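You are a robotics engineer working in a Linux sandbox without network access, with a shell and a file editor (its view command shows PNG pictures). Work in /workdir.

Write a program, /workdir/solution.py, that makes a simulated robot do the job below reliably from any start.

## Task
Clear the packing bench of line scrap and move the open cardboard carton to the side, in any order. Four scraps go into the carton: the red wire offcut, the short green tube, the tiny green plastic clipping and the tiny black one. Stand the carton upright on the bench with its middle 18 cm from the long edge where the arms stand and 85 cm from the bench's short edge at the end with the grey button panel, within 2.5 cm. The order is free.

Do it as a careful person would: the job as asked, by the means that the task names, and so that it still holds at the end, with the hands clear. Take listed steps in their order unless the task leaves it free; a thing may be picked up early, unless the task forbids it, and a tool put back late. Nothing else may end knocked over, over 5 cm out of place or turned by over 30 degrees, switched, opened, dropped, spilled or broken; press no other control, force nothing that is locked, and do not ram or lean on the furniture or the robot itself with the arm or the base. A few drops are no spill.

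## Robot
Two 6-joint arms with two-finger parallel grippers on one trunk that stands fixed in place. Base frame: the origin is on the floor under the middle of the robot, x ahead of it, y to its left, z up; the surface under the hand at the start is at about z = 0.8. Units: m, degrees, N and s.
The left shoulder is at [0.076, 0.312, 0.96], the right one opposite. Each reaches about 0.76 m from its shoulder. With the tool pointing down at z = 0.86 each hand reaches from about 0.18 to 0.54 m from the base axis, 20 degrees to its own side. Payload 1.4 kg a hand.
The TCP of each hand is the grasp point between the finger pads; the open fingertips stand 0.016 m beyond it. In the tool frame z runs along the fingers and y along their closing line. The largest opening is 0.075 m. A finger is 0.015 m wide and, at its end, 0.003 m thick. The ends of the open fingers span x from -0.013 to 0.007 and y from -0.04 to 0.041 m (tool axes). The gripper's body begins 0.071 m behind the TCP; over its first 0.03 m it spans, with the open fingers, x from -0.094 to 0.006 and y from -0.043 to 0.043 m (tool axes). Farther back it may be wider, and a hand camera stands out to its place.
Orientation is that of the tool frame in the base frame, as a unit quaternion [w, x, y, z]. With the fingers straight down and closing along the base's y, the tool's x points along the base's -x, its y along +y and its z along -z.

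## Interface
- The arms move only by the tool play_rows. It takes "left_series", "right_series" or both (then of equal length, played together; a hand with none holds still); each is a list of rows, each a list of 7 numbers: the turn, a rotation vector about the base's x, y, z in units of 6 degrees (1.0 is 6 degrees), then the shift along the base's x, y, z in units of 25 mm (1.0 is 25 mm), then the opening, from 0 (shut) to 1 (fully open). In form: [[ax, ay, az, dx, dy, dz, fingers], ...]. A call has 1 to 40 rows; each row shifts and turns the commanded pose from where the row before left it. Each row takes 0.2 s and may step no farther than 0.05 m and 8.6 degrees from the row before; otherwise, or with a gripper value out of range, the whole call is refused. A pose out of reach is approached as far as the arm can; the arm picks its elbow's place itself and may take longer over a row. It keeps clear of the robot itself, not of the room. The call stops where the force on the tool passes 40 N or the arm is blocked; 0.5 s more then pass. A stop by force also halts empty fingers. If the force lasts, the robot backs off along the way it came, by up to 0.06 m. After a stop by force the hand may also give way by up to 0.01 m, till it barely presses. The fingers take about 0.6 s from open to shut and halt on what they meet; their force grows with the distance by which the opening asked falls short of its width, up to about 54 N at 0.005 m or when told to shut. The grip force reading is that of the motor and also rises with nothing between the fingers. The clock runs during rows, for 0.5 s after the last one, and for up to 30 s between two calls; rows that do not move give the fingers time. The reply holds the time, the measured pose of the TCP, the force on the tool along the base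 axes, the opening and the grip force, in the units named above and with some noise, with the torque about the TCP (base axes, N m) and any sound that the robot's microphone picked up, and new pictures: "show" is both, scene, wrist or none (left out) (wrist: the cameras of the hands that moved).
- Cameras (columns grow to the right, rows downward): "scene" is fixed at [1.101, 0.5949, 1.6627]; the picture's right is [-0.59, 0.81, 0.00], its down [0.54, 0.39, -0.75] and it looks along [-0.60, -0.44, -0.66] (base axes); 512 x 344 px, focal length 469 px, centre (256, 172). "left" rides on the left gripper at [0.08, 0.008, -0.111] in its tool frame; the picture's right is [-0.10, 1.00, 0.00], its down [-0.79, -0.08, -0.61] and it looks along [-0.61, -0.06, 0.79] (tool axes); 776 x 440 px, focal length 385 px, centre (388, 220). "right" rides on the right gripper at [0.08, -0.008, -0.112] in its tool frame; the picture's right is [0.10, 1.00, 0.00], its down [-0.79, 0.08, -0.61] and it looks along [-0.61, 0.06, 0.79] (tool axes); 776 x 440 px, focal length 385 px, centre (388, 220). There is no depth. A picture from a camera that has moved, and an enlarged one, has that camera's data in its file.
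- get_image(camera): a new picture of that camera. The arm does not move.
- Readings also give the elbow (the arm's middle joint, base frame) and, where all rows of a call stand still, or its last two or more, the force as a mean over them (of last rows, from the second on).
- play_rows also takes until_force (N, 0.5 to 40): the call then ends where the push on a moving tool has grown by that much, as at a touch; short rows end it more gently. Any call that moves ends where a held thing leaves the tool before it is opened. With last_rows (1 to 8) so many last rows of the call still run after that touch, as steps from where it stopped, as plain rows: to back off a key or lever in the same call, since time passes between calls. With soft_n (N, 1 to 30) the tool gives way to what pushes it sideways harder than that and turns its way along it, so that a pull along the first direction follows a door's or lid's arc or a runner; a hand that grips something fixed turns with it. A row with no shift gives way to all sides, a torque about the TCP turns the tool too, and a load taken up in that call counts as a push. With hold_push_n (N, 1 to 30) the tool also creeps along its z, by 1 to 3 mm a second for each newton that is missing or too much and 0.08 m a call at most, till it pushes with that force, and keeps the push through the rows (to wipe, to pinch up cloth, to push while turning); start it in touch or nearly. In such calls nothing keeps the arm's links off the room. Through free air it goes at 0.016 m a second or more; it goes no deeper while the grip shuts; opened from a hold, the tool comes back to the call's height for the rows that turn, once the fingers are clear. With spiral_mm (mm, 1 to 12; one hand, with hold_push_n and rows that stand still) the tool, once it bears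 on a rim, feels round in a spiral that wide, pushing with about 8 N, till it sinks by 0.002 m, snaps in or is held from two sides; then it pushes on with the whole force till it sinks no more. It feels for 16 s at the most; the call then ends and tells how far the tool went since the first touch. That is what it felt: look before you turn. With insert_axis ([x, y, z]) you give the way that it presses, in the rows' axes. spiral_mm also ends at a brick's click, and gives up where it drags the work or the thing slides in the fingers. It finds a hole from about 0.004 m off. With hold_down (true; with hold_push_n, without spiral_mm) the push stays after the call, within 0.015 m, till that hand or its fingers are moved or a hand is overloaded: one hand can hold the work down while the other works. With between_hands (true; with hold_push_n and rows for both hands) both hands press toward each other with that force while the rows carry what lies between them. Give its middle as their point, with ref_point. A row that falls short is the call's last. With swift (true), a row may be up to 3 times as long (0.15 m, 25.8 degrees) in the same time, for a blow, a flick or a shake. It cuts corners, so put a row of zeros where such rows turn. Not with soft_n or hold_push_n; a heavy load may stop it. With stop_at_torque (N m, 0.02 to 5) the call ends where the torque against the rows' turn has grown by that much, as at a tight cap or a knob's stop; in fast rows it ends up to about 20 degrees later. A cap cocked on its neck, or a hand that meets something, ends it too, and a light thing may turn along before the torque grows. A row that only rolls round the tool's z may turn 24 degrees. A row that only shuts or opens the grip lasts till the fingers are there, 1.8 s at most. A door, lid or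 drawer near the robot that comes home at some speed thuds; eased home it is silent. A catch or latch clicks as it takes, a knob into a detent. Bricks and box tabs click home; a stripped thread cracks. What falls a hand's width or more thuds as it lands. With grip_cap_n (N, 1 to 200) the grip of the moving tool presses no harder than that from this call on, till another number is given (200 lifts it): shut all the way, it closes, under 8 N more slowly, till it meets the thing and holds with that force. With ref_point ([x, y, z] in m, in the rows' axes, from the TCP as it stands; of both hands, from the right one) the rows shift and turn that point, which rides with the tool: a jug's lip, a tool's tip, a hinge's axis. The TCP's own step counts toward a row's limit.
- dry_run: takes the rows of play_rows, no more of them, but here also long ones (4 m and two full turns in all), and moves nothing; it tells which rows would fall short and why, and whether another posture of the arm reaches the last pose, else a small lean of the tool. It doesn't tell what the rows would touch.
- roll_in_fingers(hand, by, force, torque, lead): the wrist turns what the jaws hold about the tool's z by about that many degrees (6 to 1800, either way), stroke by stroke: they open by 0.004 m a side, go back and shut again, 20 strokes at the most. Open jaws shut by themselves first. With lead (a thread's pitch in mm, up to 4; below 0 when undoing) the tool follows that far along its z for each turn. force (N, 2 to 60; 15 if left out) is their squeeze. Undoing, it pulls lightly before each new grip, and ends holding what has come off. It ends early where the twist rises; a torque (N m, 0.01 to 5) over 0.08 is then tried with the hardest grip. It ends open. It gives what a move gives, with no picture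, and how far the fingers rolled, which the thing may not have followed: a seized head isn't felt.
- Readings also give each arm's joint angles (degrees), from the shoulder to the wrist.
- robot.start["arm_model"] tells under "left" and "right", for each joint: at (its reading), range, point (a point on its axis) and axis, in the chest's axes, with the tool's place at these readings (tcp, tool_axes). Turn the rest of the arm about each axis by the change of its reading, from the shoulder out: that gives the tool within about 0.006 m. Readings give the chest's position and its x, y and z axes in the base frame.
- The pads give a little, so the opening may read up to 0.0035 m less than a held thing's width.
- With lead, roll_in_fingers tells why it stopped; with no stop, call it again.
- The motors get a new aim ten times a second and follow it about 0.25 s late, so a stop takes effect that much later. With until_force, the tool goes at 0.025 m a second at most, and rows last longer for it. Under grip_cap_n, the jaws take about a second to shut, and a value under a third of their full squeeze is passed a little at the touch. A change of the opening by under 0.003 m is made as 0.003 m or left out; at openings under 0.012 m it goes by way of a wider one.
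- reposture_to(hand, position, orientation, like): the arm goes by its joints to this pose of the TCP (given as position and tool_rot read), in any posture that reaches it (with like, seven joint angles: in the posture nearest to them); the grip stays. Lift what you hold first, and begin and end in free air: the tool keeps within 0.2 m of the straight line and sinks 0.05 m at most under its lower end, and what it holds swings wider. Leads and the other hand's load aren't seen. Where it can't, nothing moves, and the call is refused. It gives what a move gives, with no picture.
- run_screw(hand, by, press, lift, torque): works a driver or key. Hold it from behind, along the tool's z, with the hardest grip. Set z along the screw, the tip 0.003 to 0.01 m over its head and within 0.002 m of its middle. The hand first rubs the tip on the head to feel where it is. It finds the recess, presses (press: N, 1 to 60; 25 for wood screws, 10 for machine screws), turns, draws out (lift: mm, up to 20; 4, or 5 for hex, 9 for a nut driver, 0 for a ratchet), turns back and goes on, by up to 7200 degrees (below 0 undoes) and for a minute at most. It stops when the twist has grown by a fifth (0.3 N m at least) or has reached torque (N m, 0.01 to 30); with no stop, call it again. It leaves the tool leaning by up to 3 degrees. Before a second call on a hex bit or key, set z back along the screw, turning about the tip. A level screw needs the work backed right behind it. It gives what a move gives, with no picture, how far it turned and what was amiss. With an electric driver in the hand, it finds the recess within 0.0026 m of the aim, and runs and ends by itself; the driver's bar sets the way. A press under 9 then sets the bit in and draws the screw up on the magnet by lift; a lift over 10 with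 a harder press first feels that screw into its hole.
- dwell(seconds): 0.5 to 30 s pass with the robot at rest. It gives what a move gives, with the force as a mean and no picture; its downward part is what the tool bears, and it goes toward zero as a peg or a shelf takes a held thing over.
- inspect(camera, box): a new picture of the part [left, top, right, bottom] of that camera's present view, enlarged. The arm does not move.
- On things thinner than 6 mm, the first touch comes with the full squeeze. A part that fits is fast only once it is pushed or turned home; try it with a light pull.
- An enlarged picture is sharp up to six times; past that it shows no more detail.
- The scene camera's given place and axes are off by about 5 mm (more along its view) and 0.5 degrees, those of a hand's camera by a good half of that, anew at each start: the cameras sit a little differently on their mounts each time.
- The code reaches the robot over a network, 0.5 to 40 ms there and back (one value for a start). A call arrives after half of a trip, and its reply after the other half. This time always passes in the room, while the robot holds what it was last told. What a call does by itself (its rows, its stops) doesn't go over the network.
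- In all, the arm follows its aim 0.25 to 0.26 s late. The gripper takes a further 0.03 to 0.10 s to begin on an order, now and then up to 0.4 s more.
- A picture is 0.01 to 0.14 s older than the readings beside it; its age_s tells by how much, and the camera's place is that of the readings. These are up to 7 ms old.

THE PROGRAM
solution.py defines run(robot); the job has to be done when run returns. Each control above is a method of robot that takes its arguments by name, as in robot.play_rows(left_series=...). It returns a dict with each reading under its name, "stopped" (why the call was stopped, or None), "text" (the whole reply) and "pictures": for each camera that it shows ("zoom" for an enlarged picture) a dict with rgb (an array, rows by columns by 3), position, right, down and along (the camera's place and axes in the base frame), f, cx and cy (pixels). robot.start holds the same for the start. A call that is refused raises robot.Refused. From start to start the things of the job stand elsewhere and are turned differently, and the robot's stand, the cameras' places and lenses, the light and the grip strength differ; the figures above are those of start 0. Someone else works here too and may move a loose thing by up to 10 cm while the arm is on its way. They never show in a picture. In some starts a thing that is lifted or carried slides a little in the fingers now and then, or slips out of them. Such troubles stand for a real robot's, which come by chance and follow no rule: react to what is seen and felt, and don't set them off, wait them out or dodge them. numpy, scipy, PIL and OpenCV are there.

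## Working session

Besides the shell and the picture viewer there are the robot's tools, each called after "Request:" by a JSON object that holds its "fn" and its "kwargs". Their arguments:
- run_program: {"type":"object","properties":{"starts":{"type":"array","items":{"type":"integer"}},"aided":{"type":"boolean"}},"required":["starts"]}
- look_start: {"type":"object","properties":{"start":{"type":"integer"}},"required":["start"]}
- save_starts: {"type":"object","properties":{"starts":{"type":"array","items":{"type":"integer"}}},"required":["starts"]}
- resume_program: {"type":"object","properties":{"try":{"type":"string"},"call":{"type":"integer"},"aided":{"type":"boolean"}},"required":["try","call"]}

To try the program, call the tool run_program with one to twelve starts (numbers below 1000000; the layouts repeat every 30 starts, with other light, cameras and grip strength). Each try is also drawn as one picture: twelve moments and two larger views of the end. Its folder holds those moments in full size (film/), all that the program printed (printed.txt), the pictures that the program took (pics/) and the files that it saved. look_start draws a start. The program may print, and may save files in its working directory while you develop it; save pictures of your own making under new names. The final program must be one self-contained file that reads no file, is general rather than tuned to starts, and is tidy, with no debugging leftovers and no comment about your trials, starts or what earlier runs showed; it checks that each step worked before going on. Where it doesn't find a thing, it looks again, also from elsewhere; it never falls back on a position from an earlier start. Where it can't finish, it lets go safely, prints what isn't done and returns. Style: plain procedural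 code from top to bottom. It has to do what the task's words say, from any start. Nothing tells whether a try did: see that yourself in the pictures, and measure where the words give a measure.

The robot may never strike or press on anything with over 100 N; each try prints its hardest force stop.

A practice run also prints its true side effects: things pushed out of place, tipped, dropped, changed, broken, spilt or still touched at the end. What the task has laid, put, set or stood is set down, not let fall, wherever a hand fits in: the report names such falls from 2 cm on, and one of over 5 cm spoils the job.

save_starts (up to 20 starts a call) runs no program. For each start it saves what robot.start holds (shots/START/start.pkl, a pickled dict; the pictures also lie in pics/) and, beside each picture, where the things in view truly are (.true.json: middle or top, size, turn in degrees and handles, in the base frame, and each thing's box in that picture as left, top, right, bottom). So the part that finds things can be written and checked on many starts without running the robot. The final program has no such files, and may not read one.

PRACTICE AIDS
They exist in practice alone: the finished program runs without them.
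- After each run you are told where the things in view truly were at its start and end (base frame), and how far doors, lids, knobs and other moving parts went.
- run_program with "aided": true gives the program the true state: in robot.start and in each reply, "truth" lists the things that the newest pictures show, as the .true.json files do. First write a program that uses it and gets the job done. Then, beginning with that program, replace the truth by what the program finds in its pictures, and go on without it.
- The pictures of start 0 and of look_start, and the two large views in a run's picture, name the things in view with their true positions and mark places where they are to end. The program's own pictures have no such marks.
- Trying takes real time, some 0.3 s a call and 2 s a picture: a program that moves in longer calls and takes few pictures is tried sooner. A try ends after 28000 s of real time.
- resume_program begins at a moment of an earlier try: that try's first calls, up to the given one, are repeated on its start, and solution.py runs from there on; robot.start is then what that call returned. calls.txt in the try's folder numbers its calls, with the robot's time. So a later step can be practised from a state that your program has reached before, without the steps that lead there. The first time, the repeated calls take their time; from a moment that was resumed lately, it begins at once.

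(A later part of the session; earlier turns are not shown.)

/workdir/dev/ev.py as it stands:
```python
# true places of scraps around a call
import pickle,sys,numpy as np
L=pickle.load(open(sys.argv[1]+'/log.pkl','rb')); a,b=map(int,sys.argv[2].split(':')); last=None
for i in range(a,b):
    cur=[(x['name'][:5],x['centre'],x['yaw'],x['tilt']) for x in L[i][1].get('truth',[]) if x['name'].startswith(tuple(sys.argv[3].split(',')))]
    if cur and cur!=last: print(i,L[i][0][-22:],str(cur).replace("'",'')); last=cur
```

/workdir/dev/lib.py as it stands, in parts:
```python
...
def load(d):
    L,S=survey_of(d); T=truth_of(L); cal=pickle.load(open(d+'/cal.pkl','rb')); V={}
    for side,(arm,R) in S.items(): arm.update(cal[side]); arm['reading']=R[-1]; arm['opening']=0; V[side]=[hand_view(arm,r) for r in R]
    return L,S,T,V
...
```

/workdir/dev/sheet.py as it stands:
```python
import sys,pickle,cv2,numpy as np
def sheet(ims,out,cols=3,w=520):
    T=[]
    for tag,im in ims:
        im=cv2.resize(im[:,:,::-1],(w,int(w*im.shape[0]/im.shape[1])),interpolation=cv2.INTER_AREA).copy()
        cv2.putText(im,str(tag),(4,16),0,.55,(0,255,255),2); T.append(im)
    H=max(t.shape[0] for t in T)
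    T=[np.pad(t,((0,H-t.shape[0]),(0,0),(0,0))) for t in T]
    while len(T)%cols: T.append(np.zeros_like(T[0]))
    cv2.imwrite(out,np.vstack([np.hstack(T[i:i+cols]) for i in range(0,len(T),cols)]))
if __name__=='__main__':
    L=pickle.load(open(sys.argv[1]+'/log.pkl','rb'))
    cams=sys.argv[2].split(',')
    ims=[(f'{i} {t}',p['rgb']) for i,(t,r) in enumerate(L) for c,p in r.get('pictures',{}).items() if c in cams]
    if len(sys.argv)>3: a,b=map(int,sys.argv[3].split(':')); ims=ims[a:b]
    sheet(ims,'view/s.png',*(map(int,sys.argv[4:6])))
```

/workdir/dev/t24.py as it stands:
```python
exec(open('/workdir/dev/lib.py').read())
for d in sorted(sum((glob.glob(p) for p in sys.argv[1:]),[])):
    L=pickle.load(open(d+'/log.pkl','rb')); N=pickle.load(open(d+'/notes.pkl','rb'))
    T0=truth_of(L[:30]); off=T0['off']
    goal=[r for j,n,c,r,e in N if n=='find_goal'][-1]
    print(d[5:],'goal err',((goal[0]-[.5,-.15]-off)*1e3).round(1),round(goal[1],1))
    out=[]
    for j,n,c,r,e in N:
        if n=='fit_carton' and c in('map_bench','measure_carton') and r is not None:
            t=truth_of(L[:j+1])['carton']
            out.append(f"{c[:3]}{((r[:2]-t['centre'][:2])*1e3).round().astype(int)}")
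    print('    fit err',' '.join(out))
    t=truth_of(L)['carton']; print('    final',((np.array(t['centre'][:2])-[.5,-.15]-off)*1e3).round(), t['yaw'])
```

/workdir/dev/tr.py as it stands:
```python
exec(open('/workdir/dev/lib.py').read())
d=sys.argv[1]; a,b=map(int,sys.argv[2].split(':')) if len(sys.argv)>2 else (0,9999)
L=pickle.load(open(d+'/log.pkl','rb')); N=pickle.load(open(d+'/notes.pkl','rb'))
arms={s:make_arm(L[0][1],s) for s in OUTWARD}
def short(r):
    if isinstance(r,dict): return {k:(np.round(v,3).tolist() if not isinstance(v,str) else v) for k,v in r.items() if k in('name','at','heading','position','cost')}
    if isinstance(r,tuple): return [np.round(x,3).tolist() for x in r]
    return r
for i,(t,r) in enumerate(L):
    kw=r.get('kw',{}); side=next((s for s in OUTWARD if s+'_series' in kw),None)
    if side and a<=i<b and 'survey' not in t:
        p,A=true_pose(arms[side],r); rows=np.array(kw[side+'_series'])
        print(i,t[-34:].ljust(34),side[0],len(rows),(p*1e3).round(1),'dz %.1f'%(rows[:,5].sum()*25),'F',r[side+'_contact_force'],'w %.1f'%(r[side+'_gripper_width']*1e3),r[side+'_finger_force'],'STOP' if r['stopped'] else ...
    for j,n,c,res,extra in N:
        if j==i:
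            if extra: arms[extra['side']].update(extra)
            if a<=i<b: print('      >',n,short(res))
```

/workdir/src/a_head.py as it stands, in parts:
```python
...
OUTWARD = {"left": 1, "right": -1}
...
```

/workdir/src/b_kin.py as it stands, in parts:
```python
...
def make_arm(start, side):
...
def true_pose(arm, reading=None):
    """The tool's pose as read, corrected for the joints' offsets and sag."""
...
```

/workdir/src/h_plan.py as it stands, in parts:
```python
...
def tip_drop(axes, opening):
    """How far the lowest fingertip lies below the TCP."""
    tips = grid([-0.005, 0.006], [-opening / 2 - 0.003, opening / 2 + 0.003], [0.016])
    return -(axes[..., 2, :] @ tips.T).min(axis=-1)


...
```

Request:
{"fn": "run_program", "kwargs": {"starts": [58,60,61,62,63,64,65,66,67,68,69,70], "aided": true}}

```text
start 58: the program ran to its end; ended at 362 s after 174 calls; force stops 0; side effects: none; picture: runs/013_start58/film.png
truly, at the start (base frame, m): red wire offcut middle [0.485, 0.293, 0.804], turned 158.0 degrees; open cardboard box middle [0.464, 0.003, 0.89], turned -90.0 degrees; plastic clipping middle [0.633, 0.318, 0.803], turned -54.0 degrees; packing bench top [0.73, 0.025, 0.8], turned -90.0 degrees; green tube offcut middle [0.398, -0.434, 0.804], turned 87.0 degrees; plastic clipping middle [0.509, -0.458, 0.803], turned -44.0 degrees; pen middle [0.63, 0.5, 0.805], turned -96.0 degrees; marker pen middle [0.7, 0.48, 0.809], turned -82.0 degrees; packing tape roll middle [0.66, 0.7, 0.824], turned -90.0 degrees; shipping label middle [0.64, -0.64, 0.801], turned -85.0 degrees
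truly, at the end (base frame, m): red wire offcut middle [0.485, -0.155, 0.81], turned 121.0 degrees; open cardboard box middle [0.489, -0.148, 0.89], turned -89.0 degrees; plastic clipping middle [0.525, -0.12, 0.809], turned -125.0 degrees; packing bench top [0.73, 0.025, 0.8], turned -90.0 degrees; green tube offcut middle [0.467, -0.146, 0.815], turned -100.0 degrees
truly, parts that move: barcode scanner trigger turns from 0 (shut) to 12 (open) degrees: -0 at the start, -0 to -0 on the way, -0 at the end; tare key slides from 0 (shut) to 2 (open) mm: -0 at the start, -0 to -0 on the way, -0 at the end
71 [stopped] do_job/pack_scrap/pick_up/move stopped in row 7 (left hand): the held thing left the tool; the commanded pose is now the measured one
Done: the four scraps lie in the carton, and the carton stands at its place.

start 60: the program ran to its end; ended at 356 s after 162 calls; force stops 0; side effects: none; picture: runs/013_start60/film.png
truly, at the start (base frame, m): red wire offcut middle [0.358, 0.513, 0.804], turned 116.0 degrees; open cardboard box middle [0.618, 0.147, 0.89], turned -90.0 degrees; plastic clipping middle [0.616, 0.347, 0.803], turned 68.0 degrees; packing bench top [0.73, 0.025, 0.8], turned -90.0 degrees; green tube offcut middle [0.523, -0.526, 0.804], turned 110.0 degrees; pen middle [0.63, 0.5, 0.805], turned -96.0 degrees; packing tape roll middle [0.66, 0.7, 0.824], turned -90.0 degrees; marker pen middle [0.7, 0.48, 0.809], turned -82.0 degrees; shipping label middle [0.64, -0.64, 0.801], turned -85.0 degrees
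truly, at the end (base frame, m): red wire offcut middle [0.485, -0.178, 0.81], turned 92.0 degrees; open cardboard box middle [0.494, -0.149, 0.89], turned -90.0 degrees; plastic clipping middle [0.534, -0.121, 0.809], turned 56.0 degrees; packing bench top [0.73, 0.025, 0.8], turned -90.0 degrees; green tube offcut middle [0.464, -0.139, 0.81], turned -93.0 degrees; plastic clipping middle [0.538, -0.18, 0.809], turned -60.0 degrees
truly, parts that move: barcode scanner trigger turns from 0 (shut) to 12 (open) degrees: -0 at the start, -0 to -0 on the way, -0 at the end; tare key slides from 0 (shut) to 2 (open) mm: -0 at the start, -0 to -0 on the way, -0 at the end
Done: the four scraps lie in the carton, and the carton stands at its place.

start 61: the program ran to its end; ended at 365 s after 164 calls; force stops 0; side effects: none; picture: runs/013_start61/film.png
truly, at the start (base frame, m): red wire offcut middle [0.432, 0.553, 0.804], turned 93.0 degrees; open cardboard box middle [0.447, 0.048, 0.89], turned -90.0 degrees; packing bench top [0.73, 0.025, 0.8], turned -90.0 degrees; green tube offcut middle [0.433, -0.55, 0.804], turned 102.0 degrees; plastic clipping middle [0.523, -0.544, 0.803], turned 91.0 degrees; pen middle [0.63, 0.5, 0.805], turned -96.0 degrees; marker pen middle [0.7, 0.48, 0.809], turned -82.0 degrees; packing tape roll middle [0.66, 0.7, 0.824], turned -90.0 degrees; shipping label middle [0.64, -0.64, 0.801], turned -85.0 degrees
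truly, at the end (base frame, m): red wire offcut middle [0.512, -0.174, 0.81], turned -82.0 degrees; open cardboard box middle [0.496, -0.146, 0.89], turned -90.0 degrees; plastic clipping middle [0.536, -0.148, 0.809], turned -73.0 degrees; packing bench top [0.73, 0.025, 0.8], turned -90.0 degrees; green tube offcut middle [0.471, -0.144, 0.81], turned -102.0 degrees; plastic clipping middle [0.537, -0.088, 0.809], turned -86.0 degrees
truly, parts that move: barcode scanner trigger turns from 0 (shut) to 12 (open) degrees: -0 at the start, -0 to -0 on the way, -0 at the end; tare key slides from 0 (shut) to 2 (open) mm: -0 at the start, -0 to -0 on the way, -0 at the end
Done: the four scraps lie in the carton, and the carton stands at its place.

start 62: the program ran to its end; ended at 529 s after 211 calls; force stops 0; side effects: none; picture: runs/013_start62/film.png
truly, at the start (base frame, m): red wire offcut middle [0.579, 0.513, 0.804], turned 86.0 degrees; open cardboard box middle [0.55, 0.038, 0.89], turned -90.0 degrees; plastic clipping middle [0.588, 0.376, 0.803], turned -106.0 degrees; green tube offcut middle [0.624, -0.506, 0.804], turned 63.0 degrees; plastic clipping middle [0.567, -0.544, 0.803], turned 100.0 degrees; pen middle [0.73, 0.5, 0.805], turned -96.0 degrees; marker pen middle [0.8, 0.48, 0.809], turned -82.0 degrees
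truly, at the end (base frame, m): red wire offcut middle [0.591, -0.12, 0.81], turned 62.0 degrees; open cardboard box middle [0.597, -0.148, 0.89], turned -90.0 degrees; green tube offcut middle [0.903, -0.481, 0.804], turned -131.0 degrees
truly, parts that move: barcode scanner trigger turns from 0 (shut) to 12 (open) degrees: -0 at the start, -0 to -0 on the way, -0 at the end; tare key slides from 0 (shut) to 2 (open) mm: -0 at the start, -0 to -0 on the way, -0 at the end
107 [stopped] pack_scrap/put_in_carton/come_above/move stopped in row 7 (right hand): the held thing left the tool; the commanded pose is now the measured one
Not done: the green tube isn't seen in the carton.

start 63: the program ran to its end; ended at 363 s after 165 calls; force stops 0; side effects: none; picture: runs/013_start63/film.png
truly, at the start (base frame, m): red wire offcut middle [0.534, 0.415, 0.804], turned -107.0 degrees; open cardboard box middle [0.574, 0.02, 0.89], turned -90.0 degrees; plastic clipping middle [0.558, 0.298, 0.803], turned -48.0 degrees; packing bench top [0.73, -0.025, 0.8], turned -90.0 degrees; green tube offcut middle [0.365, -0.553, 0.804], turned 60.0 degrees; plastic clipping middle [0.485, -0.459, 0.803], turned 143.0 degrees; pen middle [0.63, 0.45, 0.805], turned -96.0 degrees; packing tape roll middle [0.66, 0.65, 0.824], turned -90.0 degrees; marker pen middle [0.7, 0.43, 0.809], turned -82.0 degrees
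truly, at the end (base frame, m): red wire offcut middle [0.487, -0.224, 0.81], turned 92.0 degrees; open cardboard box middle [0.497, -0.194, 0.89], turned -90.0 degrees; plastic clipping middle [0.536, -0.16, 0.809], turned 60.0 degrees; packing bench top [0.73, -0.025, 0.8], turned -90.0 degrees; green tube offcut middle [0.461, -0.175, 0.81], turned -102.0 degrees; plastic clipping middle [0.532, -0.218, 0.809], turned 117.0 degrees
truly, parts that move: barcode scanner trigger turns from 0 (shut) to 12 (open) degrees: -0 at the start, -0 to -0 on the way, -0 at the end; tare key slides from 0 (shut) to 2 (open) mm: -0 at the start, -0 to -0 on the way, -0 at the end
Done: the four scraps lie in the carton, and the carton stands at its place.

start 64: the program ran to its end; ended at 364 s after 169 calls; force stops 0; side effects: none; picture: runs/013_start64/film.png
truly, at the start (base frame, m): red wire offcut middle [0.397, 0.414, 0.804], turned -29.0 degrees; open cardboard box middle [0.611, 0.209, 0.89], turned -90.0 degrees; plastic clipping middle [0.524, 0.488, 0.803], turned -38.0 degrees; packing bench top [0.73, 0.075, 0.8], turned -90.0 degrees; green tube offcut middle [0.38, -0.309, 0.804], turned -16.0 degrees; pen middle [0.63, 0.55, 0.805], turned -96.0 degrees; shipping label middle [0.64, -0.59, 0.801], turned -85.0 degrees; packing tape roll middle [0.66, 0.75, 0.824], turned -90.0 degrees; marker pen middle [0.7, 0.53, 0.809], turned -82.0 degrees; shipping label middle [0.73, -0.58, 0.801], turned -94.0 degrees
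truly, at the end (base frame, m): red wire offcut middle [0.51, -0.128, 0.81], turned -83.0 degrees; open cardboard box middle [0.496, -0.101, 0.89], turned -90.0 degrees; plastic clipping middle [0.538, -0.07, 0.809], turned 60.0 degrees; packing bench top [0.73, 0.075, 0.8], turned -90.0 degrees; green tube offcut middle [0.468, -0.099, 0.81], turned 76.0 degrees; plastic clipping middle [0.538, -0.129, 0.809], turned -61.0 degrees
truly, parts that move: barcode scanner trigger turns from 0 (shut) to 12 (open) degrees: -0 at the start, -0 to -0 on the way, -0 at the end; tare key slides from 0 (shut) to 2 (open) mm: -0 at the start, -0 to -0 on the way, -0 at the end
Done: the four scraps lie in the carton, and the carton stands at its place.

start 65: the program ran to its end; ended at 368 s after 172 calls; force stops 0; side effects: none; picture: runs/013_start65/film.png
truly, at the start (base frame, m): red wire offcut middle [0.38, 0.352, 0.804], turned -22.0 degrees; open cardboard box middle [0.567, -0.053, 0.89], turned -90.0 degrees; plastic clipping middle [0.533, 0.263, 0.803], turned 157.0 degrees; packing bench top [0.73, -0.025, 0.8], turned -90.0 degrees; green tube offcut middle [0.561, -0.478, 0.804], turned 103.0 degrees; plastic clipping middle [0.535, -0.558, 0.803], turned 37.0 degrees; pen middle [0.63, 0.45, 0.805], turned -96.0 degrees; packing tape roll middle [0.66, 0.65, 0.824], turned -90.0 degrees
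truly, at the end (base frame, m): red wire offcut middle [0.512, -0.225, 0.81], turned -70.0 degrees; open cardboard box middle [0.499, -0.197, 0.89], turned -90.0 degrees; plastic clipping middle [0.535, -0.2, 0.809], turned 99.0 degrees; packing bench top [0.73, -0.025, 0.8], turned -90.0 degrees
truly, parts that move: barcode scanner trigger turns from 0 (shut) to 12 (open) degrees: -0 at the start, -0 to -0 on the way, -0 at the end; tare key slides from 0 (shut) to 2 (open) mm: -0 at the start, -0 to -0 on the way, -0 at the end
Done: the four scraps lie in the carton, and the carton stands at its place.

start 66: the program ran to its end; ended at 344 s after 163 calls; force stops 0; side effects: none; picture: runs/013_start66/film.png
truly, at the start (base frame, m): red wire offcut middle [0.456, 0.474, 0.804], turned -90.0 degrees; open cardboard box middle [0.511, 0.151, 0.89], turned -90.0 degrees; plastic clipping middle [0.583, 0.508, 0.803], turned 166.0 degrees; packing bench top [0.73, 0.025, 0.8], turned -90.0 degrees; green tube offcut middle [0.354, -0.358, 0.804], turned 175.0 degrees; plastic clipping middle [0.437, -0.444, 0.803], turned -29.0 degrees; pen middle [0.63, 0.5, 0.805], turned -96.0 degrees; packing tape roll middle [0.66, 0.7, 0.824], turned -90.0 degrees; marker pen middle [0.7, 0.48, 0.809], turned -82.0 degrees; shipping label middle [0.64, -0.64, 0.801], turned -85.0 degrees
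truly, at the end (base frame, m): red wire offcut middle [0.46, -0.178, 0.81], turned 97.0 degrees; open cardboard box middle [0.498, -0.149, 0.89], turned -90.0 degrees; plastic clipping middle [0.536, -0.18, 0.809], turned 108.0 degrees; green tube offcut middle [0.527, -0.119, 0.81], turned -98.0 degrees
truly, parts that move: barcode scanner trigger turns from 0 (shut) to 12 (open) degrees: -0 at the start, -0 to -0 on the way, -0 at the end; tare key slides from 0 (shut) to 2 (open) mm: -0 at the start, -0 to -0 on the way, -0 at the end
Done: the four scraps lie in the carton, and the carton stands at its place.

start 67: the program ran to its end; ended at 337 s after 159 calls; force stops 0; side effects: none; picture: runs/013_start67/film.png
truly, at the start (base frame, m): red wire offcut middle [0.407, 0.509, 0.804], turned 4.0 degrees; open cardboard box middle [0.578, 0.194, 0.89], turned -90.0 degrees; plastic clipping middle [0.575, 0.464, 0.803], turned 174.0 degrees; packing bench top [0.73, 0.075, 0.8], turned -90.0 degrees; green tube offcut middle [0.369, -0.34, 0.804], turned 142.0 degrees; plastic clipping middle [0.484, -0.408, 0.803], turned -62.0 degrees; shipping label middle [0.64, -0.59, 0.801], turned -85.0 degrees; pen middle [0.63, 0.55, 0.805], turned -96.0 degrees; shipping label middle [0.73, -0.58, 0.801], turned -94.0 degrees
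truly, at the end (base frame, m): red wire offcut middle [0.547, -0.104, 0.81], turned -74.0 degrees; open cardboard box middle [0.505, -0.107, 0.89], turned -90.0 degrees; plastic clipping middle [0.511, -0.163, 0.809], turned 109.0 degrees; packing bench top [0.73, 0.075, 0.8], turned -90.0 degrees; green tube offcut middle [0.472, -0.111, 0.81], turned 104.0 degrees
truly, parts that move: barcode scanner trigger turns from 0 (shut) to 12 (open) degrees: -0 at the start, -0 to -0 on the way, -0 at the end; tare key slides from 0 (shut) to 2 (open) mm: -0 at the start, -0 to -0 on the way, -0 at the end
Done: the four scraps lie in the carton, and the carton stands at its place.

start 68: the program ran to its end; ended at 348 s after 164 calls; force stops 0; side effects: none; picture: runs/013_start68/film.png
truly, at the start (base frame, m): red wire offcut middle [0.353, 0.532, 0.804], turned -50.0 degrees; open cardboard box middle [0.518, 0.145, 0.89], turned -90.0 degrees; plastic clipping middle [0.532, 0.382, 0.803], turned -141.0 degrees; green tube offcut middle [0.384, -0.36, 0.804], turned -45.0 degrees; plastic clipping middle [0.58, -0.317, 0.803], turned 39.0 degrees; pen middle [0.58, 0.55, 0.805], turned -96.0 degrees; marker pen middle [0.65, 0.53, 0.809], turned -82.0 degrees; shipping label middle [0.59, -0.59, 0.801], turned -85.0 degrees; shipping label middle [0.68, -0.58, 0.801], turned -94.0 degrees; packing tape roll middle [0.61, 0.75, 0.824], turned -90.0 degrees; small cardboard box middle [0.82, 0.48, 0.845], turned -93.0 degrees
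truly, at the end (base frame, m): red wire offcut middle [0.453, -0.132, 0.81], turned -71.0 degrees; open cardboard box middle [0.442, -0.107, 0.89], turned -90.0 degrees; plastic clipping middle [0.477, -0.113, 0.809], turned 97.0 degrees; packing bench top [0.68, 0.075, 0.8], turned -90.0 degrees
truly, parts that move: barcode scanner trigger turns from 0 (shut) to 12 (open) degrees: -0 at the start, -0 to -0 on the way, -0 at the end; tare key slides from 0 (shut) to 2 (open) mm: -0 at the start, -0 to -0 on the way, -0 at the end
Done: the four scraps lie in the carton, and the carton stands at its place.

start 69: the program ran to its end; ended at 399 s after 190 calls; force stops 0; side effects: none; picture: runs/013_start69/film.png
truly, at the start (base frame, m): red wire offcut middle [0.535, 0.487, 0.804], turned 160.0 degrees; open cardboard box middle [0.472, -0.056, 0.89], turned -90.0 degrees; packing bench top [0.78, -0.025, 0.8], turned -90.0 degrees; green tube offcut middle [0.514, -0.504, 0.804], turned 108.0 degrees; pen middle [0.68, 0.45, 0.805], turned -96.0 degrees; packing tape roll middle [0.71, 0.65, 0.824], turned -90.0 degrees; marker pen middle [0.75, 0.43, 0.809], turned -82.0 degrees
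truly, at the end (base frame, m): red wire offcut middle [0.587, -0.175, 0.81], turned -133.0 degrees; open cardboard box middle [0.548, -0.195, 0.89], turned -90.0 degrees; plastic clipping middle [0.549, -0.278, 0.809], turned -95.0 degrees; packing bench top [0.78, -0.025, 0.8], turned -90.0 degrees; green tube offcut middle [0.555, -0.14, 0.81], turned -110.0 degrees
truly, parts that move: barcode scanner trigger turns from 0 (shut) to 12 (open) degrees: -0 at the start, -0 to -0 on the way, -0 at the end; tare key slides from 0 (shut) to 2 (open) mm: -0 at the start, -0 to -0 on the way, -0 at the end
Done: the four scraps lie in the carton, and the carton stands at its place.

start 70: the program ran to its end; ended at 323 s after 155 calls; force stops 0; side effects: none; picture: runs/013_start70/film.png
truly, at the start (base frame, m): red wire offcut middle [0.385, 0.524, 0.804], turned 77.0 degrees; open cardboard box middle [0.51, 0.151, 0.89], turned -90.0 degrees; plastic clipping middle [0.549, 0.407, 0.803], turned 39.0 degrees; packing bench top [0.73, 0.025, 0.8], turned -90.0 degrees; green tube offcut middle [0.476, -0.466, 0.804], turned 165.0 degrees; pen middle [0.63, 0.5, 0.805], turned -96.0 degrees; marker pen middle [0.7, 0.48, 0.809], turned -82.0 degrees; packing tape roll middle [0.66, 0.7, 0.824], turned -90.0 degrees; shipping label middle [0.64, -0.64, 0.801], turned -85.0 degrees
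truly, at the end (base frame, m): red wire offcut middle [0.47, -0.178, 0.81], turned -85.0 degrees; open cardboard box middle [0.49, -0.155, 0.89], turned -90.0 degrees; plastic clipping middle [0.525, -0.181, 0.809], turned -76.0 degrees; packing bench top [0.73, 0.025, 0.8], turned -90.0 degrees
truly, parts that move: barcode scanner trigger turns from 0 (shut) to 12 (open) degrees: -0 at the start, -0 to -0 on the way, -0 at the end; tare key slides from 0 (shut) to 2 (open) mm: -0 at the start, -0 to -0 on the way, -0 at the end
Done: the four scraps lie in the carton, and the carton stands at its place.
```

```bash
cd /workdir; python3 dev/chk.py 'runs/013*'; python3 dev/t24.py 'runs/013*' | grep -v 'fit err' | paste - -; python3 dev/tr.py runs/013_start62 98:114 | sed 's/  */ /g'; python3 dev/ev.py runs/013_start62 98:130 green
```

```text
013_start58 cal [320, 958] slides 1 grips [6.6, 8.8, 8.8, 6.6, 8.8] F 13 76:agree-True 164:nosight-put_ 169:agree-True
013_start60 cal [405, 892] slides 2 grips [6.6, 8.8, 6.6, 8.8] F 13 
013_start61 cal [237, 505] slides 2 grips [6.7, 8.9, 6.7, 8.9] F 13 
013_start62 cal [532, 467, 471, 490, 473, 456] slides 1 grips [6.6, 8.9, 5.7, 8.9] F 12 111:agree-False 115:agree-False 142:agree-False 175:agree-False 179:agree-False 206:agree-False
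013_start63 cal [386, 614] slides 2 grips [6.5, 8.9, 6.5, 8.9] F 11 
013_start64 cal [453, 470] slides 2 grips [6.7, 8.9, 6.7, 8.9] F 16 146:nosight-put_ 151:agree-True
013_start65 cal [475, 461] slides 3 grips [6.8, 8.8, 6.4, 8.8] F 14 
013_start66 cal [305, 626] slides 2 grips [6.7, 8.9, 6.7, 8.9] F 12 
013_start67 cal [324, 785] slides 1 grips [6.5, 8.7, 6.5, 8.7] F 11 60:nosight-pick 65:agree-True
013_start68 cal [252, 703] slides 2 grips [6.6, 8.8, 6.6, 9.0] F 12 
013_start69 cal [323, 619] slides 1 grips [6.4, 9.0, 0.0, 0.0, 6.4, 9.0] F 11 104:agree-True 122:agree-True 122:grasp-3.6
013_start70 cal [267, 891] slides 1 grips [6.4, 9.0, 6.7, 9.0] F 14 
013_start58 goal err [-7.3  3. ] 0.8	    final [-11.   2.] -89.0
013_start60 goal err [-2.  2.] 0.0	    final [-6.  1.] -90.0
013_start61 goal err [-2.  4.] 0.0	    final [-4.  4.] -90.0
013_start62 goal err [-4.  2.] 0.0	    final [-3.  2.] -90.0
013_start63 goal err [-1.8  6. ] 0.4	    final [-3.  6.] -90.0
013_start64 goal err [-2.7  0.5] 0.2	    final [-4. -1.] -90.0
013_start65 goal err [-2.  4.] 0.0	    final [-1.  3.] -90.0
013_start66 goal err [-2.6  0.5] 0.2	    final [-2.  1.] -90.0
013_start67 goal err [ 0.9 -6.1] -0.8	    final [ 5. -7.] -90.0
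013_start68 goal err [ 0.7 -6.3] -0.2	    final [-8. -7.] -90.0
013_start69 goal err [-4.  6.] 0.0	    final [-2.  5.] -90.0
013_start70 goal err [-2.9 -6. ] -0.4	    final [-10.  -5.] -90.0
98 do_job/pack_scrap/pick_up/move r 13 [ 611.2 -506. 865. ] dz -200.2 F [-4.6, 2.8, -0.1] w 41.5 0.1 
 > sight_close {'at': [0.62, -0.506], 'heading': 63.075}
99 pack_scrap/pick_up/touch_down/move r 8 [ 614.5 -507.6 830.8] dz -31.6 F [1.9, -0.9, 0.4] w 41.5 0.0 
100 _job/pack_scrap/pick_up/touch_down r 1 [ 615.3 -507.1 830. ] dz -3.0 F [5.8, -2.5, 1.9] w 41.5 0.1 
101 _job/pack_scrap/pick_up/touch_down r 1 [ 615.9 -507.6 827.7] dz -3.0 F [6.9, -3.8, 1.2] w 41.5 0.0 
102 _job/pack_scrap/pick_up/touch_down r 1 [ 613.8 -508.1 822.7] dz -3.0 F [0.8, -0.1, 0.6] w 41.5 0.0 
103 _job/pack_scrap/pick_up/touch_down r 1 [ 614.6 -508.4 822.1] dz -3.0 F [-0.8, 0.1, 1.2] w 41.5 0.0 
104 do_job/pack_scrap/pick_up r 1 [ 616.1 -508.3 819.2] dz -3.8 F [-0.2, -1.2, 2.3] w 41.5 0.1 
105 job/pack_scrap/pick_up/set_fingers r 4 [ 615.9 -508.6 817.1] dz 0.0 F [-6.4, 2.7, 1.0] w 5.7 34.1 
106 do_job/pack_scrap/pick_up/move r 15 [ 591.8 -497.9 1057.6] dz 247.5 F [-4.6, 2.2, -3.3] w 5.7 34.4 
 > plan_drop {'position': [0.625, -0.123, 0.822], 'cost': 1.741}
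107 crap/put_in_carton/come_above/move r 13 [ 627.5 -281.2 1043.5] dz 0.5 F [3.6, 0.6, 1.5] w 0.0 0.1 STOP 
108 h_scrap/look_at/take_pictures/move r 24 [ 519.8 -259.7 1055.1] dz 8.6 F [4.7, 0.4, 1.5] w 0.0 0.0 
109 h_scrap/look_at/take_pictures/move r 11 [ 479.3 -266.4 1054.1] dz -0.3 F [2.0, -0.4, 0.5] w 0.0 0.1 
110 h_scrap/look_at/take_pictures/move r 11 [ 461.1 -303.5 1056.1] dz 2.0 F [4.1, 0.0, 2.9] w 0.0 0.1 
111 h_scrap/look_at/take_pictures/move r 11 [ 517.5 -340.7 1061.2] dz 1.2 F [-0.7, 1.1, 0.0] w 0.0 0.0 
 > agree_on None
112 h_scrap/look_at/take_pictures/move r 24 [ 493.1 -148.3 1058.7] dz -2.9 F [2.6, 0.7, 1.6] w 0.0 0.1 
113 h_scrap/look_at/take_pictures/move r 12 [ 436.7 -166.6 1056. ] dz -0.4 F [5.6, 1.1, 2.5] w 0.0 0.1 
98 ack_scrap/pick_up/move [(green, [0.624, -0.506, 0.804], 63.0, 0)]
105 ap/pick_up/set_fingers [(green, [0.624, -0.506, 0.805], 49.0, 43)]
106 ack_scrap/pick_up/move [(green, [0.601, -0.496, 1.047], 50.0, 57)]
107 carton/come_above/move [(green, [0.798, -0.391, 0.804], -131.0, 121)]
108 _at/take_pictures/move [(green, [0.903, -0.481, 0.804], -131.0, 86)]
```

View /workdir/runs/013_start62/film.png

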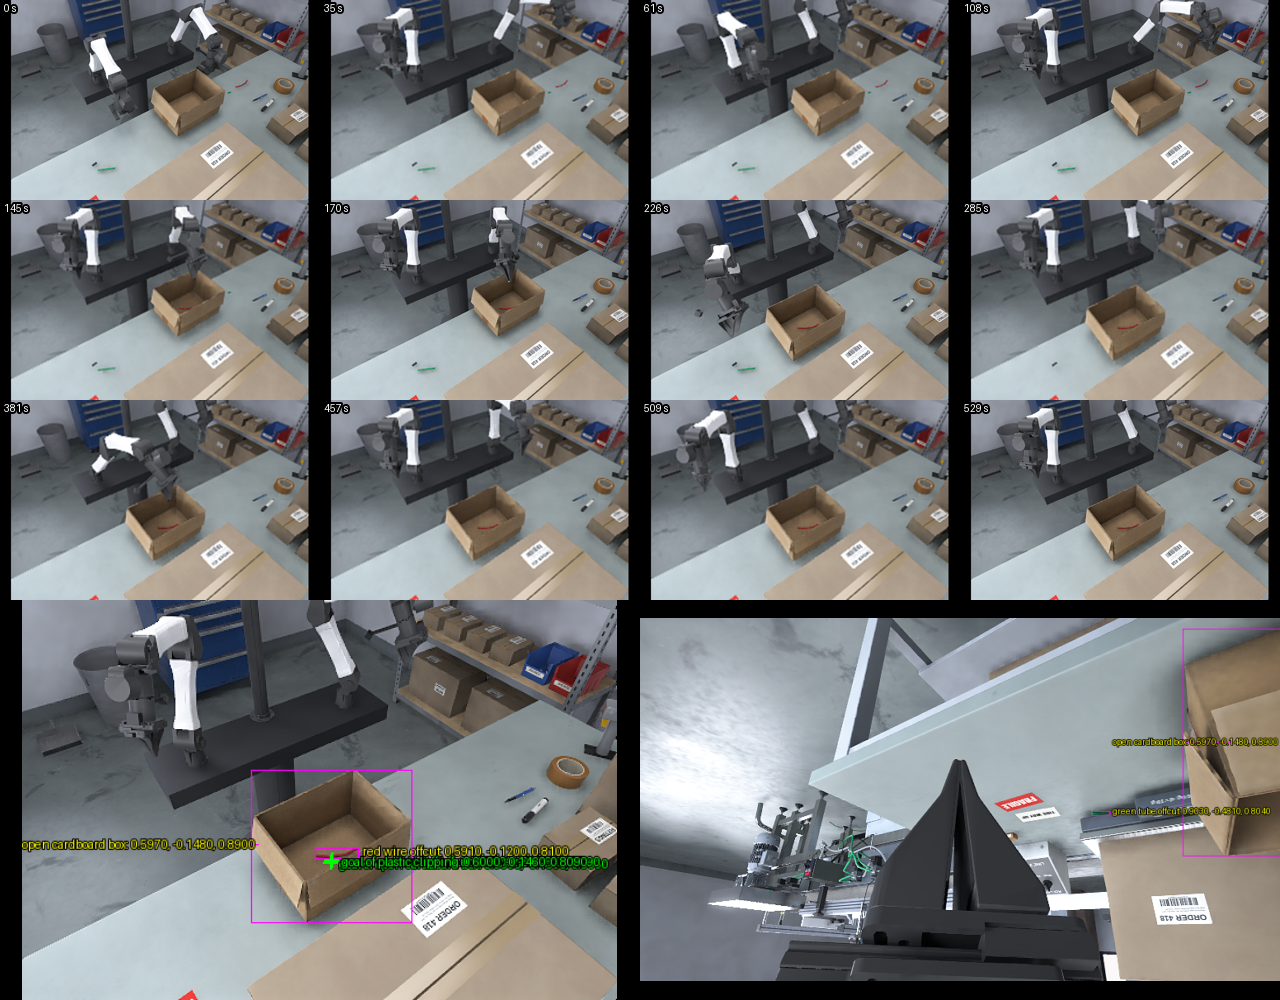

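```bash
cd /workdir && cat dev/tr.py; python3 dev/tr.py runs/013_start69 88:102 | sed 's/  */ /g'; python3 dev/ev.py runs/013_start69 88:125 green; python3 dev/tr.py runs/013_start69 104:119 | sed 's/  */ /g'
```

```text
exec(open('/workdir/dev/lib.py').read())
d=sys.argv[1]; a,b=map(int,sys.argv[2].split(':')) if len(sys.argv)>2 else (0,9999)
L=pickle.load(open(d+'/log.pkl','rb')); N=pickle.load(open(d+'/notes.pkl','rb'))
arms={s:make_arm(L[0][1],s) for s in OUTWARD}
def short(r):
    if isinstance(r,dict): return {k:(np.round(v,3).tolist() if not isinstance(v,str) else v) for k,v in r.items() if k in('name','at','heading','position','cost')}
    if isinstance(r,tuple): return [np.round(x,3).tolist() for x in r]
    return r
for i,(t,r) in enumerate(L):
    kw=r.get('kw',{}); side=next((s for s in OUTWARD if s+'_series' in kw),None)
    if side and a<=i<b and 'survey' not in t:
        p,A=true_pose(arms[side],r); rows=np.array(kw[side+'_series'])
        print(i,t[-34:].ljust(34),side[0],len(rows),(p*1e3).round(1),'dz %.1f'%(rows[:,5].sum()*25),'F',r[side+'_contact_force'],'w %.1f'%(r[side+'_gripper_width']*1e3),r[side+'_finger_force'],'STOP' if r['stopped'] else '',r.get('sound',''))
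    for j,n,c,res,extra in N:
        if j==i:
            if extra: arms[extra['side']].update(extra)
            if a<=i<b: print('      >',n,short(res))
88 do_job/pack_scrap/pick_up/move r 13 [ 506.8 -503.3 862.2] dz -202.3 F [-0.1, -0.3, 2.2] w 42.3 0.1 
 > sight_close {'at': [0.511, -0.502], 'heading': 108.569}
89 pack_scrap/pick_up/touch_down/move r 8 [ 510.3 -502.5 831. ] dz -32.5 F [-0.1, -0.8, 1.5] w 42.3 0.0 
90 _job/pack_scrap/pick_up/touch_down r 1 [ 510.2 -500.7 827.5] dz -3.0 F [0.7, -0.5, 4.0] w 42.3 0.0 
91 _job/pack_scrap/pick_up/touch_down r 1 [ 509.7 -500.3 824.4] dz -3.0 F [0.9, -0.9, 3.2] w 42.3 0.0 
92 _job/pack_scrap/pick_up/touch_down r 1 [ 510.6 -500.5 822.6] dz -3.0 F [-1.3, -0.2, 2.7] w 42.3 0.0 
93 _job/pack_scrap/pick_up/touch_down r 1 [ 510.2 -500.3 819.7] dz -3.0 F [0.7, -0.4, 1.2] w 42.3 0.1 
94 _job/pack_scrap/pick_up/touch_down r 1 [ 510.4 -500.2 816.1] dz -3.0 F [-0.5, -0.1, 1.7] w 42.3 0.0 
95 _job/pack_scrap/pick_up/touch_down r 1 [ 511.3 -500.4 813.9] dz -3.0 F [-0.2, -0.8, 2.1] w 42.3 0.0 
96 _job/pack_scrap/pick_up/touch_down r 1 [ 511.3 -500.5 813.9] dz -3.0 F [5.0, -2.8, 4.9] w 42.3 0.4 
97 job/pack_scrap/pick_up/set_fingers r 4 [ 506.2 -501.7 813.5] dz 0.0 F [-2.5, 0.5, 3.2] w 0.0 43.6 
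98 do_job/pack_scrap/pick_up/let_go r 1 [ 505.9 -502.2 814. ] dz 5.0 F [2.0, -0.9, 1.5] w 0.0 43.8 
99 k_scrap/pick_up/let_go/set_fingers r 4 [ 509.4 -501.3 813.9] dz 0.0 F [-1.0, -0.7, 1.7] w 26.0 0.0 
100 ictures/make_ready/lift_clear/move r 15 [ 485.4 -490.6 1052.8] dz 250.8 F [5.3, -1.8, 3.7] w 26.0 0.0 
101 h_scrap/look_at/take_pictures/move r 9 [ 434.6 -436.8 1056.7] dz -1.4 F [7.1, -2.5, 4.8] w 0.0 0.1 
88 ack_scrap/pick_up/move [(green, [0.514, -0.504, 0.804], 108.0, 0)]
89 ick_up/touch_down/move [(green, [0.507, -0.427, 0.804], 107.0, 109)]
115 ap/pick_up/set_fingers [(green, [0.508, -0.426, 0.804], 107.0, 100)]
117 _up/let_go/set_fingers [(green, [0.511, -0.426, 0.804], 107.0, 139)]
104 h_scrap/look_at/take_pictures/move r 12 [ 402. -499.2 1059.2] dz 1.4 F [-2.3, 0.4, -1.9] w 0.0 0.1 
 > agree_on {'name': 'green tube', 'at': [0.502, -0.43], 'heading': -72.972}
 > choose_place [ 0.471 -0.055 -0.333]
 > plan_grasp {'position': [0.501, -0.428, 0.817], 'cost': 3.25}
105 pack_scrap/pick_up/come_above/move r 19 [ 482.5 -424.8 1062.2] dz -2.2 F [3.6, -2.5, 3.4] w 41.4 0.0 
 > fit_carton [ 0.47 -0.054 -0.333]
 > same_pose True
107 do_job/pack_scrap/pick_up/move r 13 [ 501.5 -429.4 863.1] dz -202.5 F [-0.5, -0.3, 2.0] w 41.4 0.1 
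 > sight_close {'at': [0.505, -0.429], 'heading': 107.318}
108 pack_scrap/pick_up/touch_down/move r 8 [ 504.3 -429.9 831.2] dz -32.5 F [0.9, -0.3, 1.2] w 41.4 0.1 
109 _job/pack_scrap/pick_up/touch_down r 1 [ 502.9 -428.1 826.9] dz -3.0 F [-4.0, 1.0, 2.2] w 41.4 0.1 
110 _job/pack_scrap/pick_up/touch_down r 1 [ 503.8 -428.1 825.6] dz -3.0 F [0.4, -1.1, 1.5] w 41.4 0.0 
111 _job/pack_scrap/pick_up/touch_down r 1 [ 502.8 -427.9 822. ] dz -3.0 F [0.6, -1.5, 0.2] w 41.4 0.0 
112 _job/pack_scrap/pick_up/touch_down r 1 [ 503.6 -428.3 819.1] dz -3.0 F [-0.7, 0.7, 2.0] w 41.4 0.1 
113 _job/pack_scrap/pick_up/touch_down r 1 [ 503.8 -427.1 817.9] dz -3.0 F [4.6, -2.0, 2.4] w 41.4 0.0 
114 _job/pack_scrap/pick_up/touch_down r 1 [ 503.6 -426.8 817.2] dz -3.0 F [-0.1, 0.0, 4.1] w 41.4 0.1 
115 job/pack_scrap/pick_up/set_fingers r 4 [ 509.3 -426.7 820.8] dz 0.0 F [-0.7, -0.2, 4.6] w 0.0 17.6 
116 do_job/pack_scrap/pick_up/let_go r 1 [ 509.3 -426.3 821. ] dz 5.0 F [-5.5, 1.2, 2.4] w 0.0 18.2 
117 k_scrap/pick_up/let_go/set_fingers r 4 [ 505.7 -424.7 818.3] dz 0.0 F [-4.6, 1.0, 0.4] w 26.0 0.0 
118 ictures/make_ready/lift_clear/move r 15 [ 488.9 -419.5 1057.8] dz 248.0 F [-2.3, 0.3, -3.4] w 26.0 0.0 
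```

```bash
cd /workdir && cat > dev/t29.py <<'EOF'
# every touch-down: heights over the planned pose (mm), Fz, and the grip that followed
exec(open('/workdir/dev/lib.py').read())
what=sys.argv[1]
for d in sorted(sum((glob.glob(p) for p in sys.argv[2:]),[])):
    try: L=pickle.load(open(d+'/log.pkl','rb')); N=pickle.load(open(d+'/notes.pkl','rb'))
    except Exception: continue
    arms={s:make_arm(L[0][1],s) for s in OUTWARD}; notes={}
    for j,n,c,res,extra in N: notes.setdefault(j,[]).append((n,res,extra))
    H=[]
    for j,(t,r) in enumerate(L):
        if 'touch_down' in t and what in t:
            side=[k for k in r['kw'] if k.endswith('series')][0][:-7]; arm=arms[side]
            plan=P['plan_grasp' if what=='pick_up' else 'plan_drop']
            H.append((true_pose(arm,r)[0][2]-plan['position'][2],r[side+'_contact_force'][2]))
        elif H and t.endswith('set_fingers'):
            ax=true_pose(arm,r)[1]
            print(d[5:].replace('start',''),j,side[0],'h',' '.join('%.0f'%(h*1e3) for h,f in H),'| Fz',' '.join('%.0f'%f for h,f in H[-3:]),'| tip %.1f'%((true_pose(arm,r)[0][2]-tip_drop(ax,0.008)-.8)*1e3),'tilt %.0f w %.1f'%(np.degrees(np.arcsin(ax[2,1])),r[side+'_gripper_width']*1e3)); H=[]
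        if j==0: P={}
        for n,res,extra in notes.get(j,[]):
            if extra: arms[extra['side']].update(extra)
            if n in('plan_grasp','plan_drop') and res: P[n]=res
EOF
python3 dev/t29.py pick_up 'runs/013*'
```

```text
013_58 42 l h 12 10 7 4 1 -1 -1 | Fz 2 4 4 | tip -0.8 tilt -0 w 6.6
013_58 70 l h 12 9 7 4 -1 -2 -2 | Fz 0 2 4 | tip -0.2 tilt 10 w 8.8
013_58 87 l h 13 8 1 2 0 -2 -2 | Fz 1 2 4 | tip -2.2 tilt 5 w 8.8
013_58 113 r h 13 9 7 4 1 -1 -1 | Fz 2 4 5 | tip -1.1 tilt -1 w 6.6
013_58 150 r h 13 11 6 4 2 -1 -3 -3 | Fz 2 4 5 | tip -3.5 tilt -0 w 8.8
013_60 52 l h 13 10 7 4 1 1 | Fz 1 1 3 | tip 0.3 tilt -0 w 6.6
013_60 77 l h 15 9 7 4 3 -2 -2 | Fz 2 1 3 | tip -2.4 tilt -5 w 8.8
013_60 103 r h 12 9 6 4 -1 -2 | Fz 1 2 4 | tip -1.5 tilt -1 w 6.6
013_60 130 r h 13 11 6 5 0 -2 -2 | Fz 1 2 2 | tip -2.1 tilt -0 w 8.8
013_61 52 l h 14 10 5 3 0 -0 | Fz 2 1 2 | tip -0.7 tilt 0 w 6.7
013_61 77 l h 14 11 7 3 1 -2 -2 | Fz 2 2 4 | tip -2.6 tilt 0 w 8.9
013_61 104 r h 14 11 7 5 3 -1 -1 | Fz 2 1 4 | tip -2.0 tilt 0 w 6.7
013_61 131 r h 15 11 8 6 3 -2 -3 | Fz 2 1 3 | tip -2.9 tilt -0 w 8.9
013_62 43 l h 12 8 5 3 -3 -4 -4 | Fz 1 2 4 | tip -3.2 tilt -10 w 6.6
013_62 69 l h 12 6 5 1 -0 -2 -4 -4 | Fz 1 2 4 | tip -3.3 tilt -5 w 8.9
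013_62 105 r h 9 8 6 1 -0 | Fz 1 1 1 | tip -1.1 tilt -14 w 5.7
013_62 151 r h 13 6 3 -0 -0 | Fz 0 1 2 | tip -0.2 tilt 4 w 8.9
013_63 52 l h 14 10 7 5 1 -2 -3 | Fz 2 0 3 | tip -3.2 tilt 0 w 6.5
013_63 78 l h 12 8 6 4 1 -2 -3 -4 | Fz 2 4 4 | tip -4.5 tilt -1 w 8.9
013_63 105 r h 12 10 7 5 2 -1 -1 | Fz 1 3 4 | tip -1.6 tilt -1 w 6.5
013_63 132 r h 13 11 9 4 2 -1 -3 -3 | Fz 2 3 5 | tip -3.4 tilt -0 w 8.9
013_64 53 l h 12 9 6 3 1 -0 -0 | Fz 2 4 5 | tip -0.8 tilt -0 w 6.7
013_64 80 l h 13 10 4 3 -1 -1 | Fz 1 1 3 | tip -1.5 tilt 0 w 8.9
013_64 107 r h 12 9 6 3 -0 -1 -2 | Fz 2 4 6 | tip -1.7 tilt -0 w 6.7
013_64 133 r h 12 6 2 -1 -3 -4 -4 | Fz -1 1 5 | tip -2.1 tilt 10 w 8.9
013_65 63 l h 13 10 7 4 1 -1 -1 | Fz 2 3 5 | tip -1.0 tilt -0 w 6.8
013_65 89 l h 13 10 7 4 2 -1 -3 -3 | Fz 2 2 3 | tip -3.4 tilt -0 w 8.8
013_65 116 r h 11 8 7 5 2 -1 -3 -4 | Fz 2 2 5 | tip -3.5 tilt 5 w 6.4
013_65 153 r h 14 9 7 6 2 -2 -3 -3 | Fz 1 2 4 | tip -3.5 tilt -5 w 8.8
013_66 42 l h 13 10 7 4 2 -1 -1 | Fz 1 3 4 | tip -1.7 tilt 0 w 6.7
013_66 69 l h 10 8 5 4 1 -3 -4 -4 | Fz 2 4 5 | tip -4.1 tilt 5 w 8.9
013_66 107 r h 13 10 7 3 0 -1 -1 | Fz 2 4 9 | tip -0.9 tilt -0 w 6.7
013_66 133 r h 12 9 8 6 2 -1 -1 | Fz 2 3 4 | tip -1.0 tilt -0 w 8.9
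013_67 42 l h 13 10 7 4 1 -1 -1 | Fz 2 2 5 | tip -1.2 tilt 0 w 6.5
013_67 77 l h 13 8 7 5 2 -1 -2 -2 | Fz 2 3 4 | tip -2.1 tilt 0 w 8.7
013_67 114 r h 13 9 7 3 -0 -1 | Fz 1 3 4 | tip -0.2 tilt 5 w 6.5
013_67 140 r h 11 9 6 3 1 -1 -1 | Fz 2 4 3 | tip -0.8 tilt 5 w 8.7
013_68 54 l h 14 11 6 4 2 0 0 | Fz 2 3 4 | tip -0.3 tilt -0 w 6.6
013_68 80 l h 15 12 9 6 3 -2 -2 | Fz 2 2 3 | tip -1.9 tilt 0 w 8.8
013_68 107 r h 13 10 6 4 1 -1 -1 | Fz 3 4 6 | tip -1.4 tilt -0 w 6.6
013_68 133 r h 14 9 8 3 2 -2 -3 | Fz 3 2 4 | tip -2.9 tilt -5 w 9.0
013_69 43 l h 14 11 9 4 2 -1 -3 -3 | Fz 1 2 4 | tip -3.3 tilt 0 w 6.4
013_69 70 l h 14 10 8 5 2 -1 -3 -3 | Fz 2 4 6 | tip -3.5 tilt -0 w 9.0
013_69 97 r h 14 11 8 6 3 -1 -3 -3 | Fz 2 2 5 | tip -3.4 tilt -1 w 0.0
013_69 115 r h 14 10 9 5 2 1 0 | Fz 2 2 4 | tip 3.8 tilt 1 w 0.0
013_69 133 r h 12 10 6 4 1 -2 -3 | Fz 2 2 3 | tip -3.1 tilt 5 w 6.4
013_69 159 r h 12 11 6 2 1 -2 -4 -4 | Fz 0 2 4 | tip -4.0 tilt -0 w 9.0
013_70 42 l h 13 12 8 5 2 1 1 | Fz 1 3 5 | tip 0.3 tilt 1 w 6.4
013_70 68 l h 13 11 9 6 4 -1 -2 | Fz 1 1 4 | tip -1.7 tilt -5 w 9.0
013_70 107 r h 11 9 7 4 2 -1 -1 | Fz 2 2 5 | tip -0.9 tilt -0 w 6.7
013_70 135 r h 13 10 7 3 2 -0 -2 -3 | Fz 2 3 3 | tip -1.5 tilt -10 w 9.0
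```

```bash
cd /workdir && cat > dev/t30.py <<'EOF'
# every slip: where the hand was, where the scrap ended
exec(open('/workdir/dev/lib.py').read())
for d in sorted(sum((glob.glob(p) for p in sys.argv[1:]),[])):
    try: L=pickle.load(open(d+'/log.pkl','rb'))
    except Exception: continue
    for j,(t,r) in enumerate(L):
        if r.get('stopped') and 'left the tool' in r['stopped']:
            side=[k for k in r['kw'] if k.endswith('series')][0][:-7]
            g=max(k for k in range(j) if L[k][0].endswith('set_fingers'))
            p0=np.array(L[g][1][side+'_position'])
            T=[x for x in L[g][1].get('truth',[]) if 'centre' in x and x['name'].startswith(('red','green','plastic'))]
            if not T: print(d[5:],j,'no truth'); continue
            x=min(T,key=lambda x:np.linalg.norm(np.array(x['centre'])-p0))
            later=[[y['centre'] for y in L[k][1].get('truth',[]) if y['name']==x['name']] for k in range(j+1,min(j+6,len(L)))]
            later=[c for c in later if c]
            print(d[5:],j,t[-26:],r['stopped'][8:17],'of',len(r['kw'][side+'_series']),x['name'][:5],'w %.1f'%(L[g][1][side+'_gripper_width']*1e3),'from',x['centre'][:2],'hand',np.round(r[side+'_position'],2),'->',later[-1] if later else None)
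EOF
python3 dev/t30.py 'runs/00[5-9]*' 'runs/01*'
```

```text
008_start7 128 ut_in_carton/set_down/move in row 11 of 14 plast w 9.2 from [0.484, -0.408] hand [ 0.49 -0.08  0.91] -> [[0.536, -0.07, 0.811], [0.509, -0.051, 0.809]]
010_start2 39 pack_scrap/pick_up/move in row 6  of 15 red w w 6.2 from [0.579, 0.513] hand [0.57 0.5  0.92] -> [[0.696, 0.526, 0.809]]
010_start2 56 _in_carton/come_above/move in row 13 of 17 red w w 6.4 from [0.69, 0.511] hand [0.58 0.08 1.05] -> [[0.552, 0.147, 0.81]]
010_start27 125 _in_carton/come_above/move in row 8  of 22 green w 6.7 from [0.473, -0.494] hand [ 0.53 -0.3   1.06] -> [[0.532, -0.31, 0.804]]
011_start27 104 _in_carton/come_above/move in row 5  of 22 green w 6.7 from [0.474, -0.493] hand [ 0.49 -0.41  1.06] -> [[0.497, -0.412, 0.804]]
012_start32 89 ob/pack_scrap/pick_up/move in row 6  of 15 plast w 9.4 from [0.628, 0.329] hand [0.61 0.33 0.93] -> [[0.571, 0.33, 0.803], [0.567, -0.544, 0.803]]
013_start58 71 ob/pack_scrap/pick_up/move in row 7  of 15 plast w 8.8 from [0.637, 0.318] hand [0.62 0.32 0.94] -> [[0.646, 0.315, 0.803], [0.509, -0.458, 0.803]]
013_start62 107 _in_carton/come_above/move in row 7  of 13 green w 5.7 from [0.624, -0.506] hand [ 0.63 -0.28  1.05] -> [[0.903, -0.481, 0.804]]
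```

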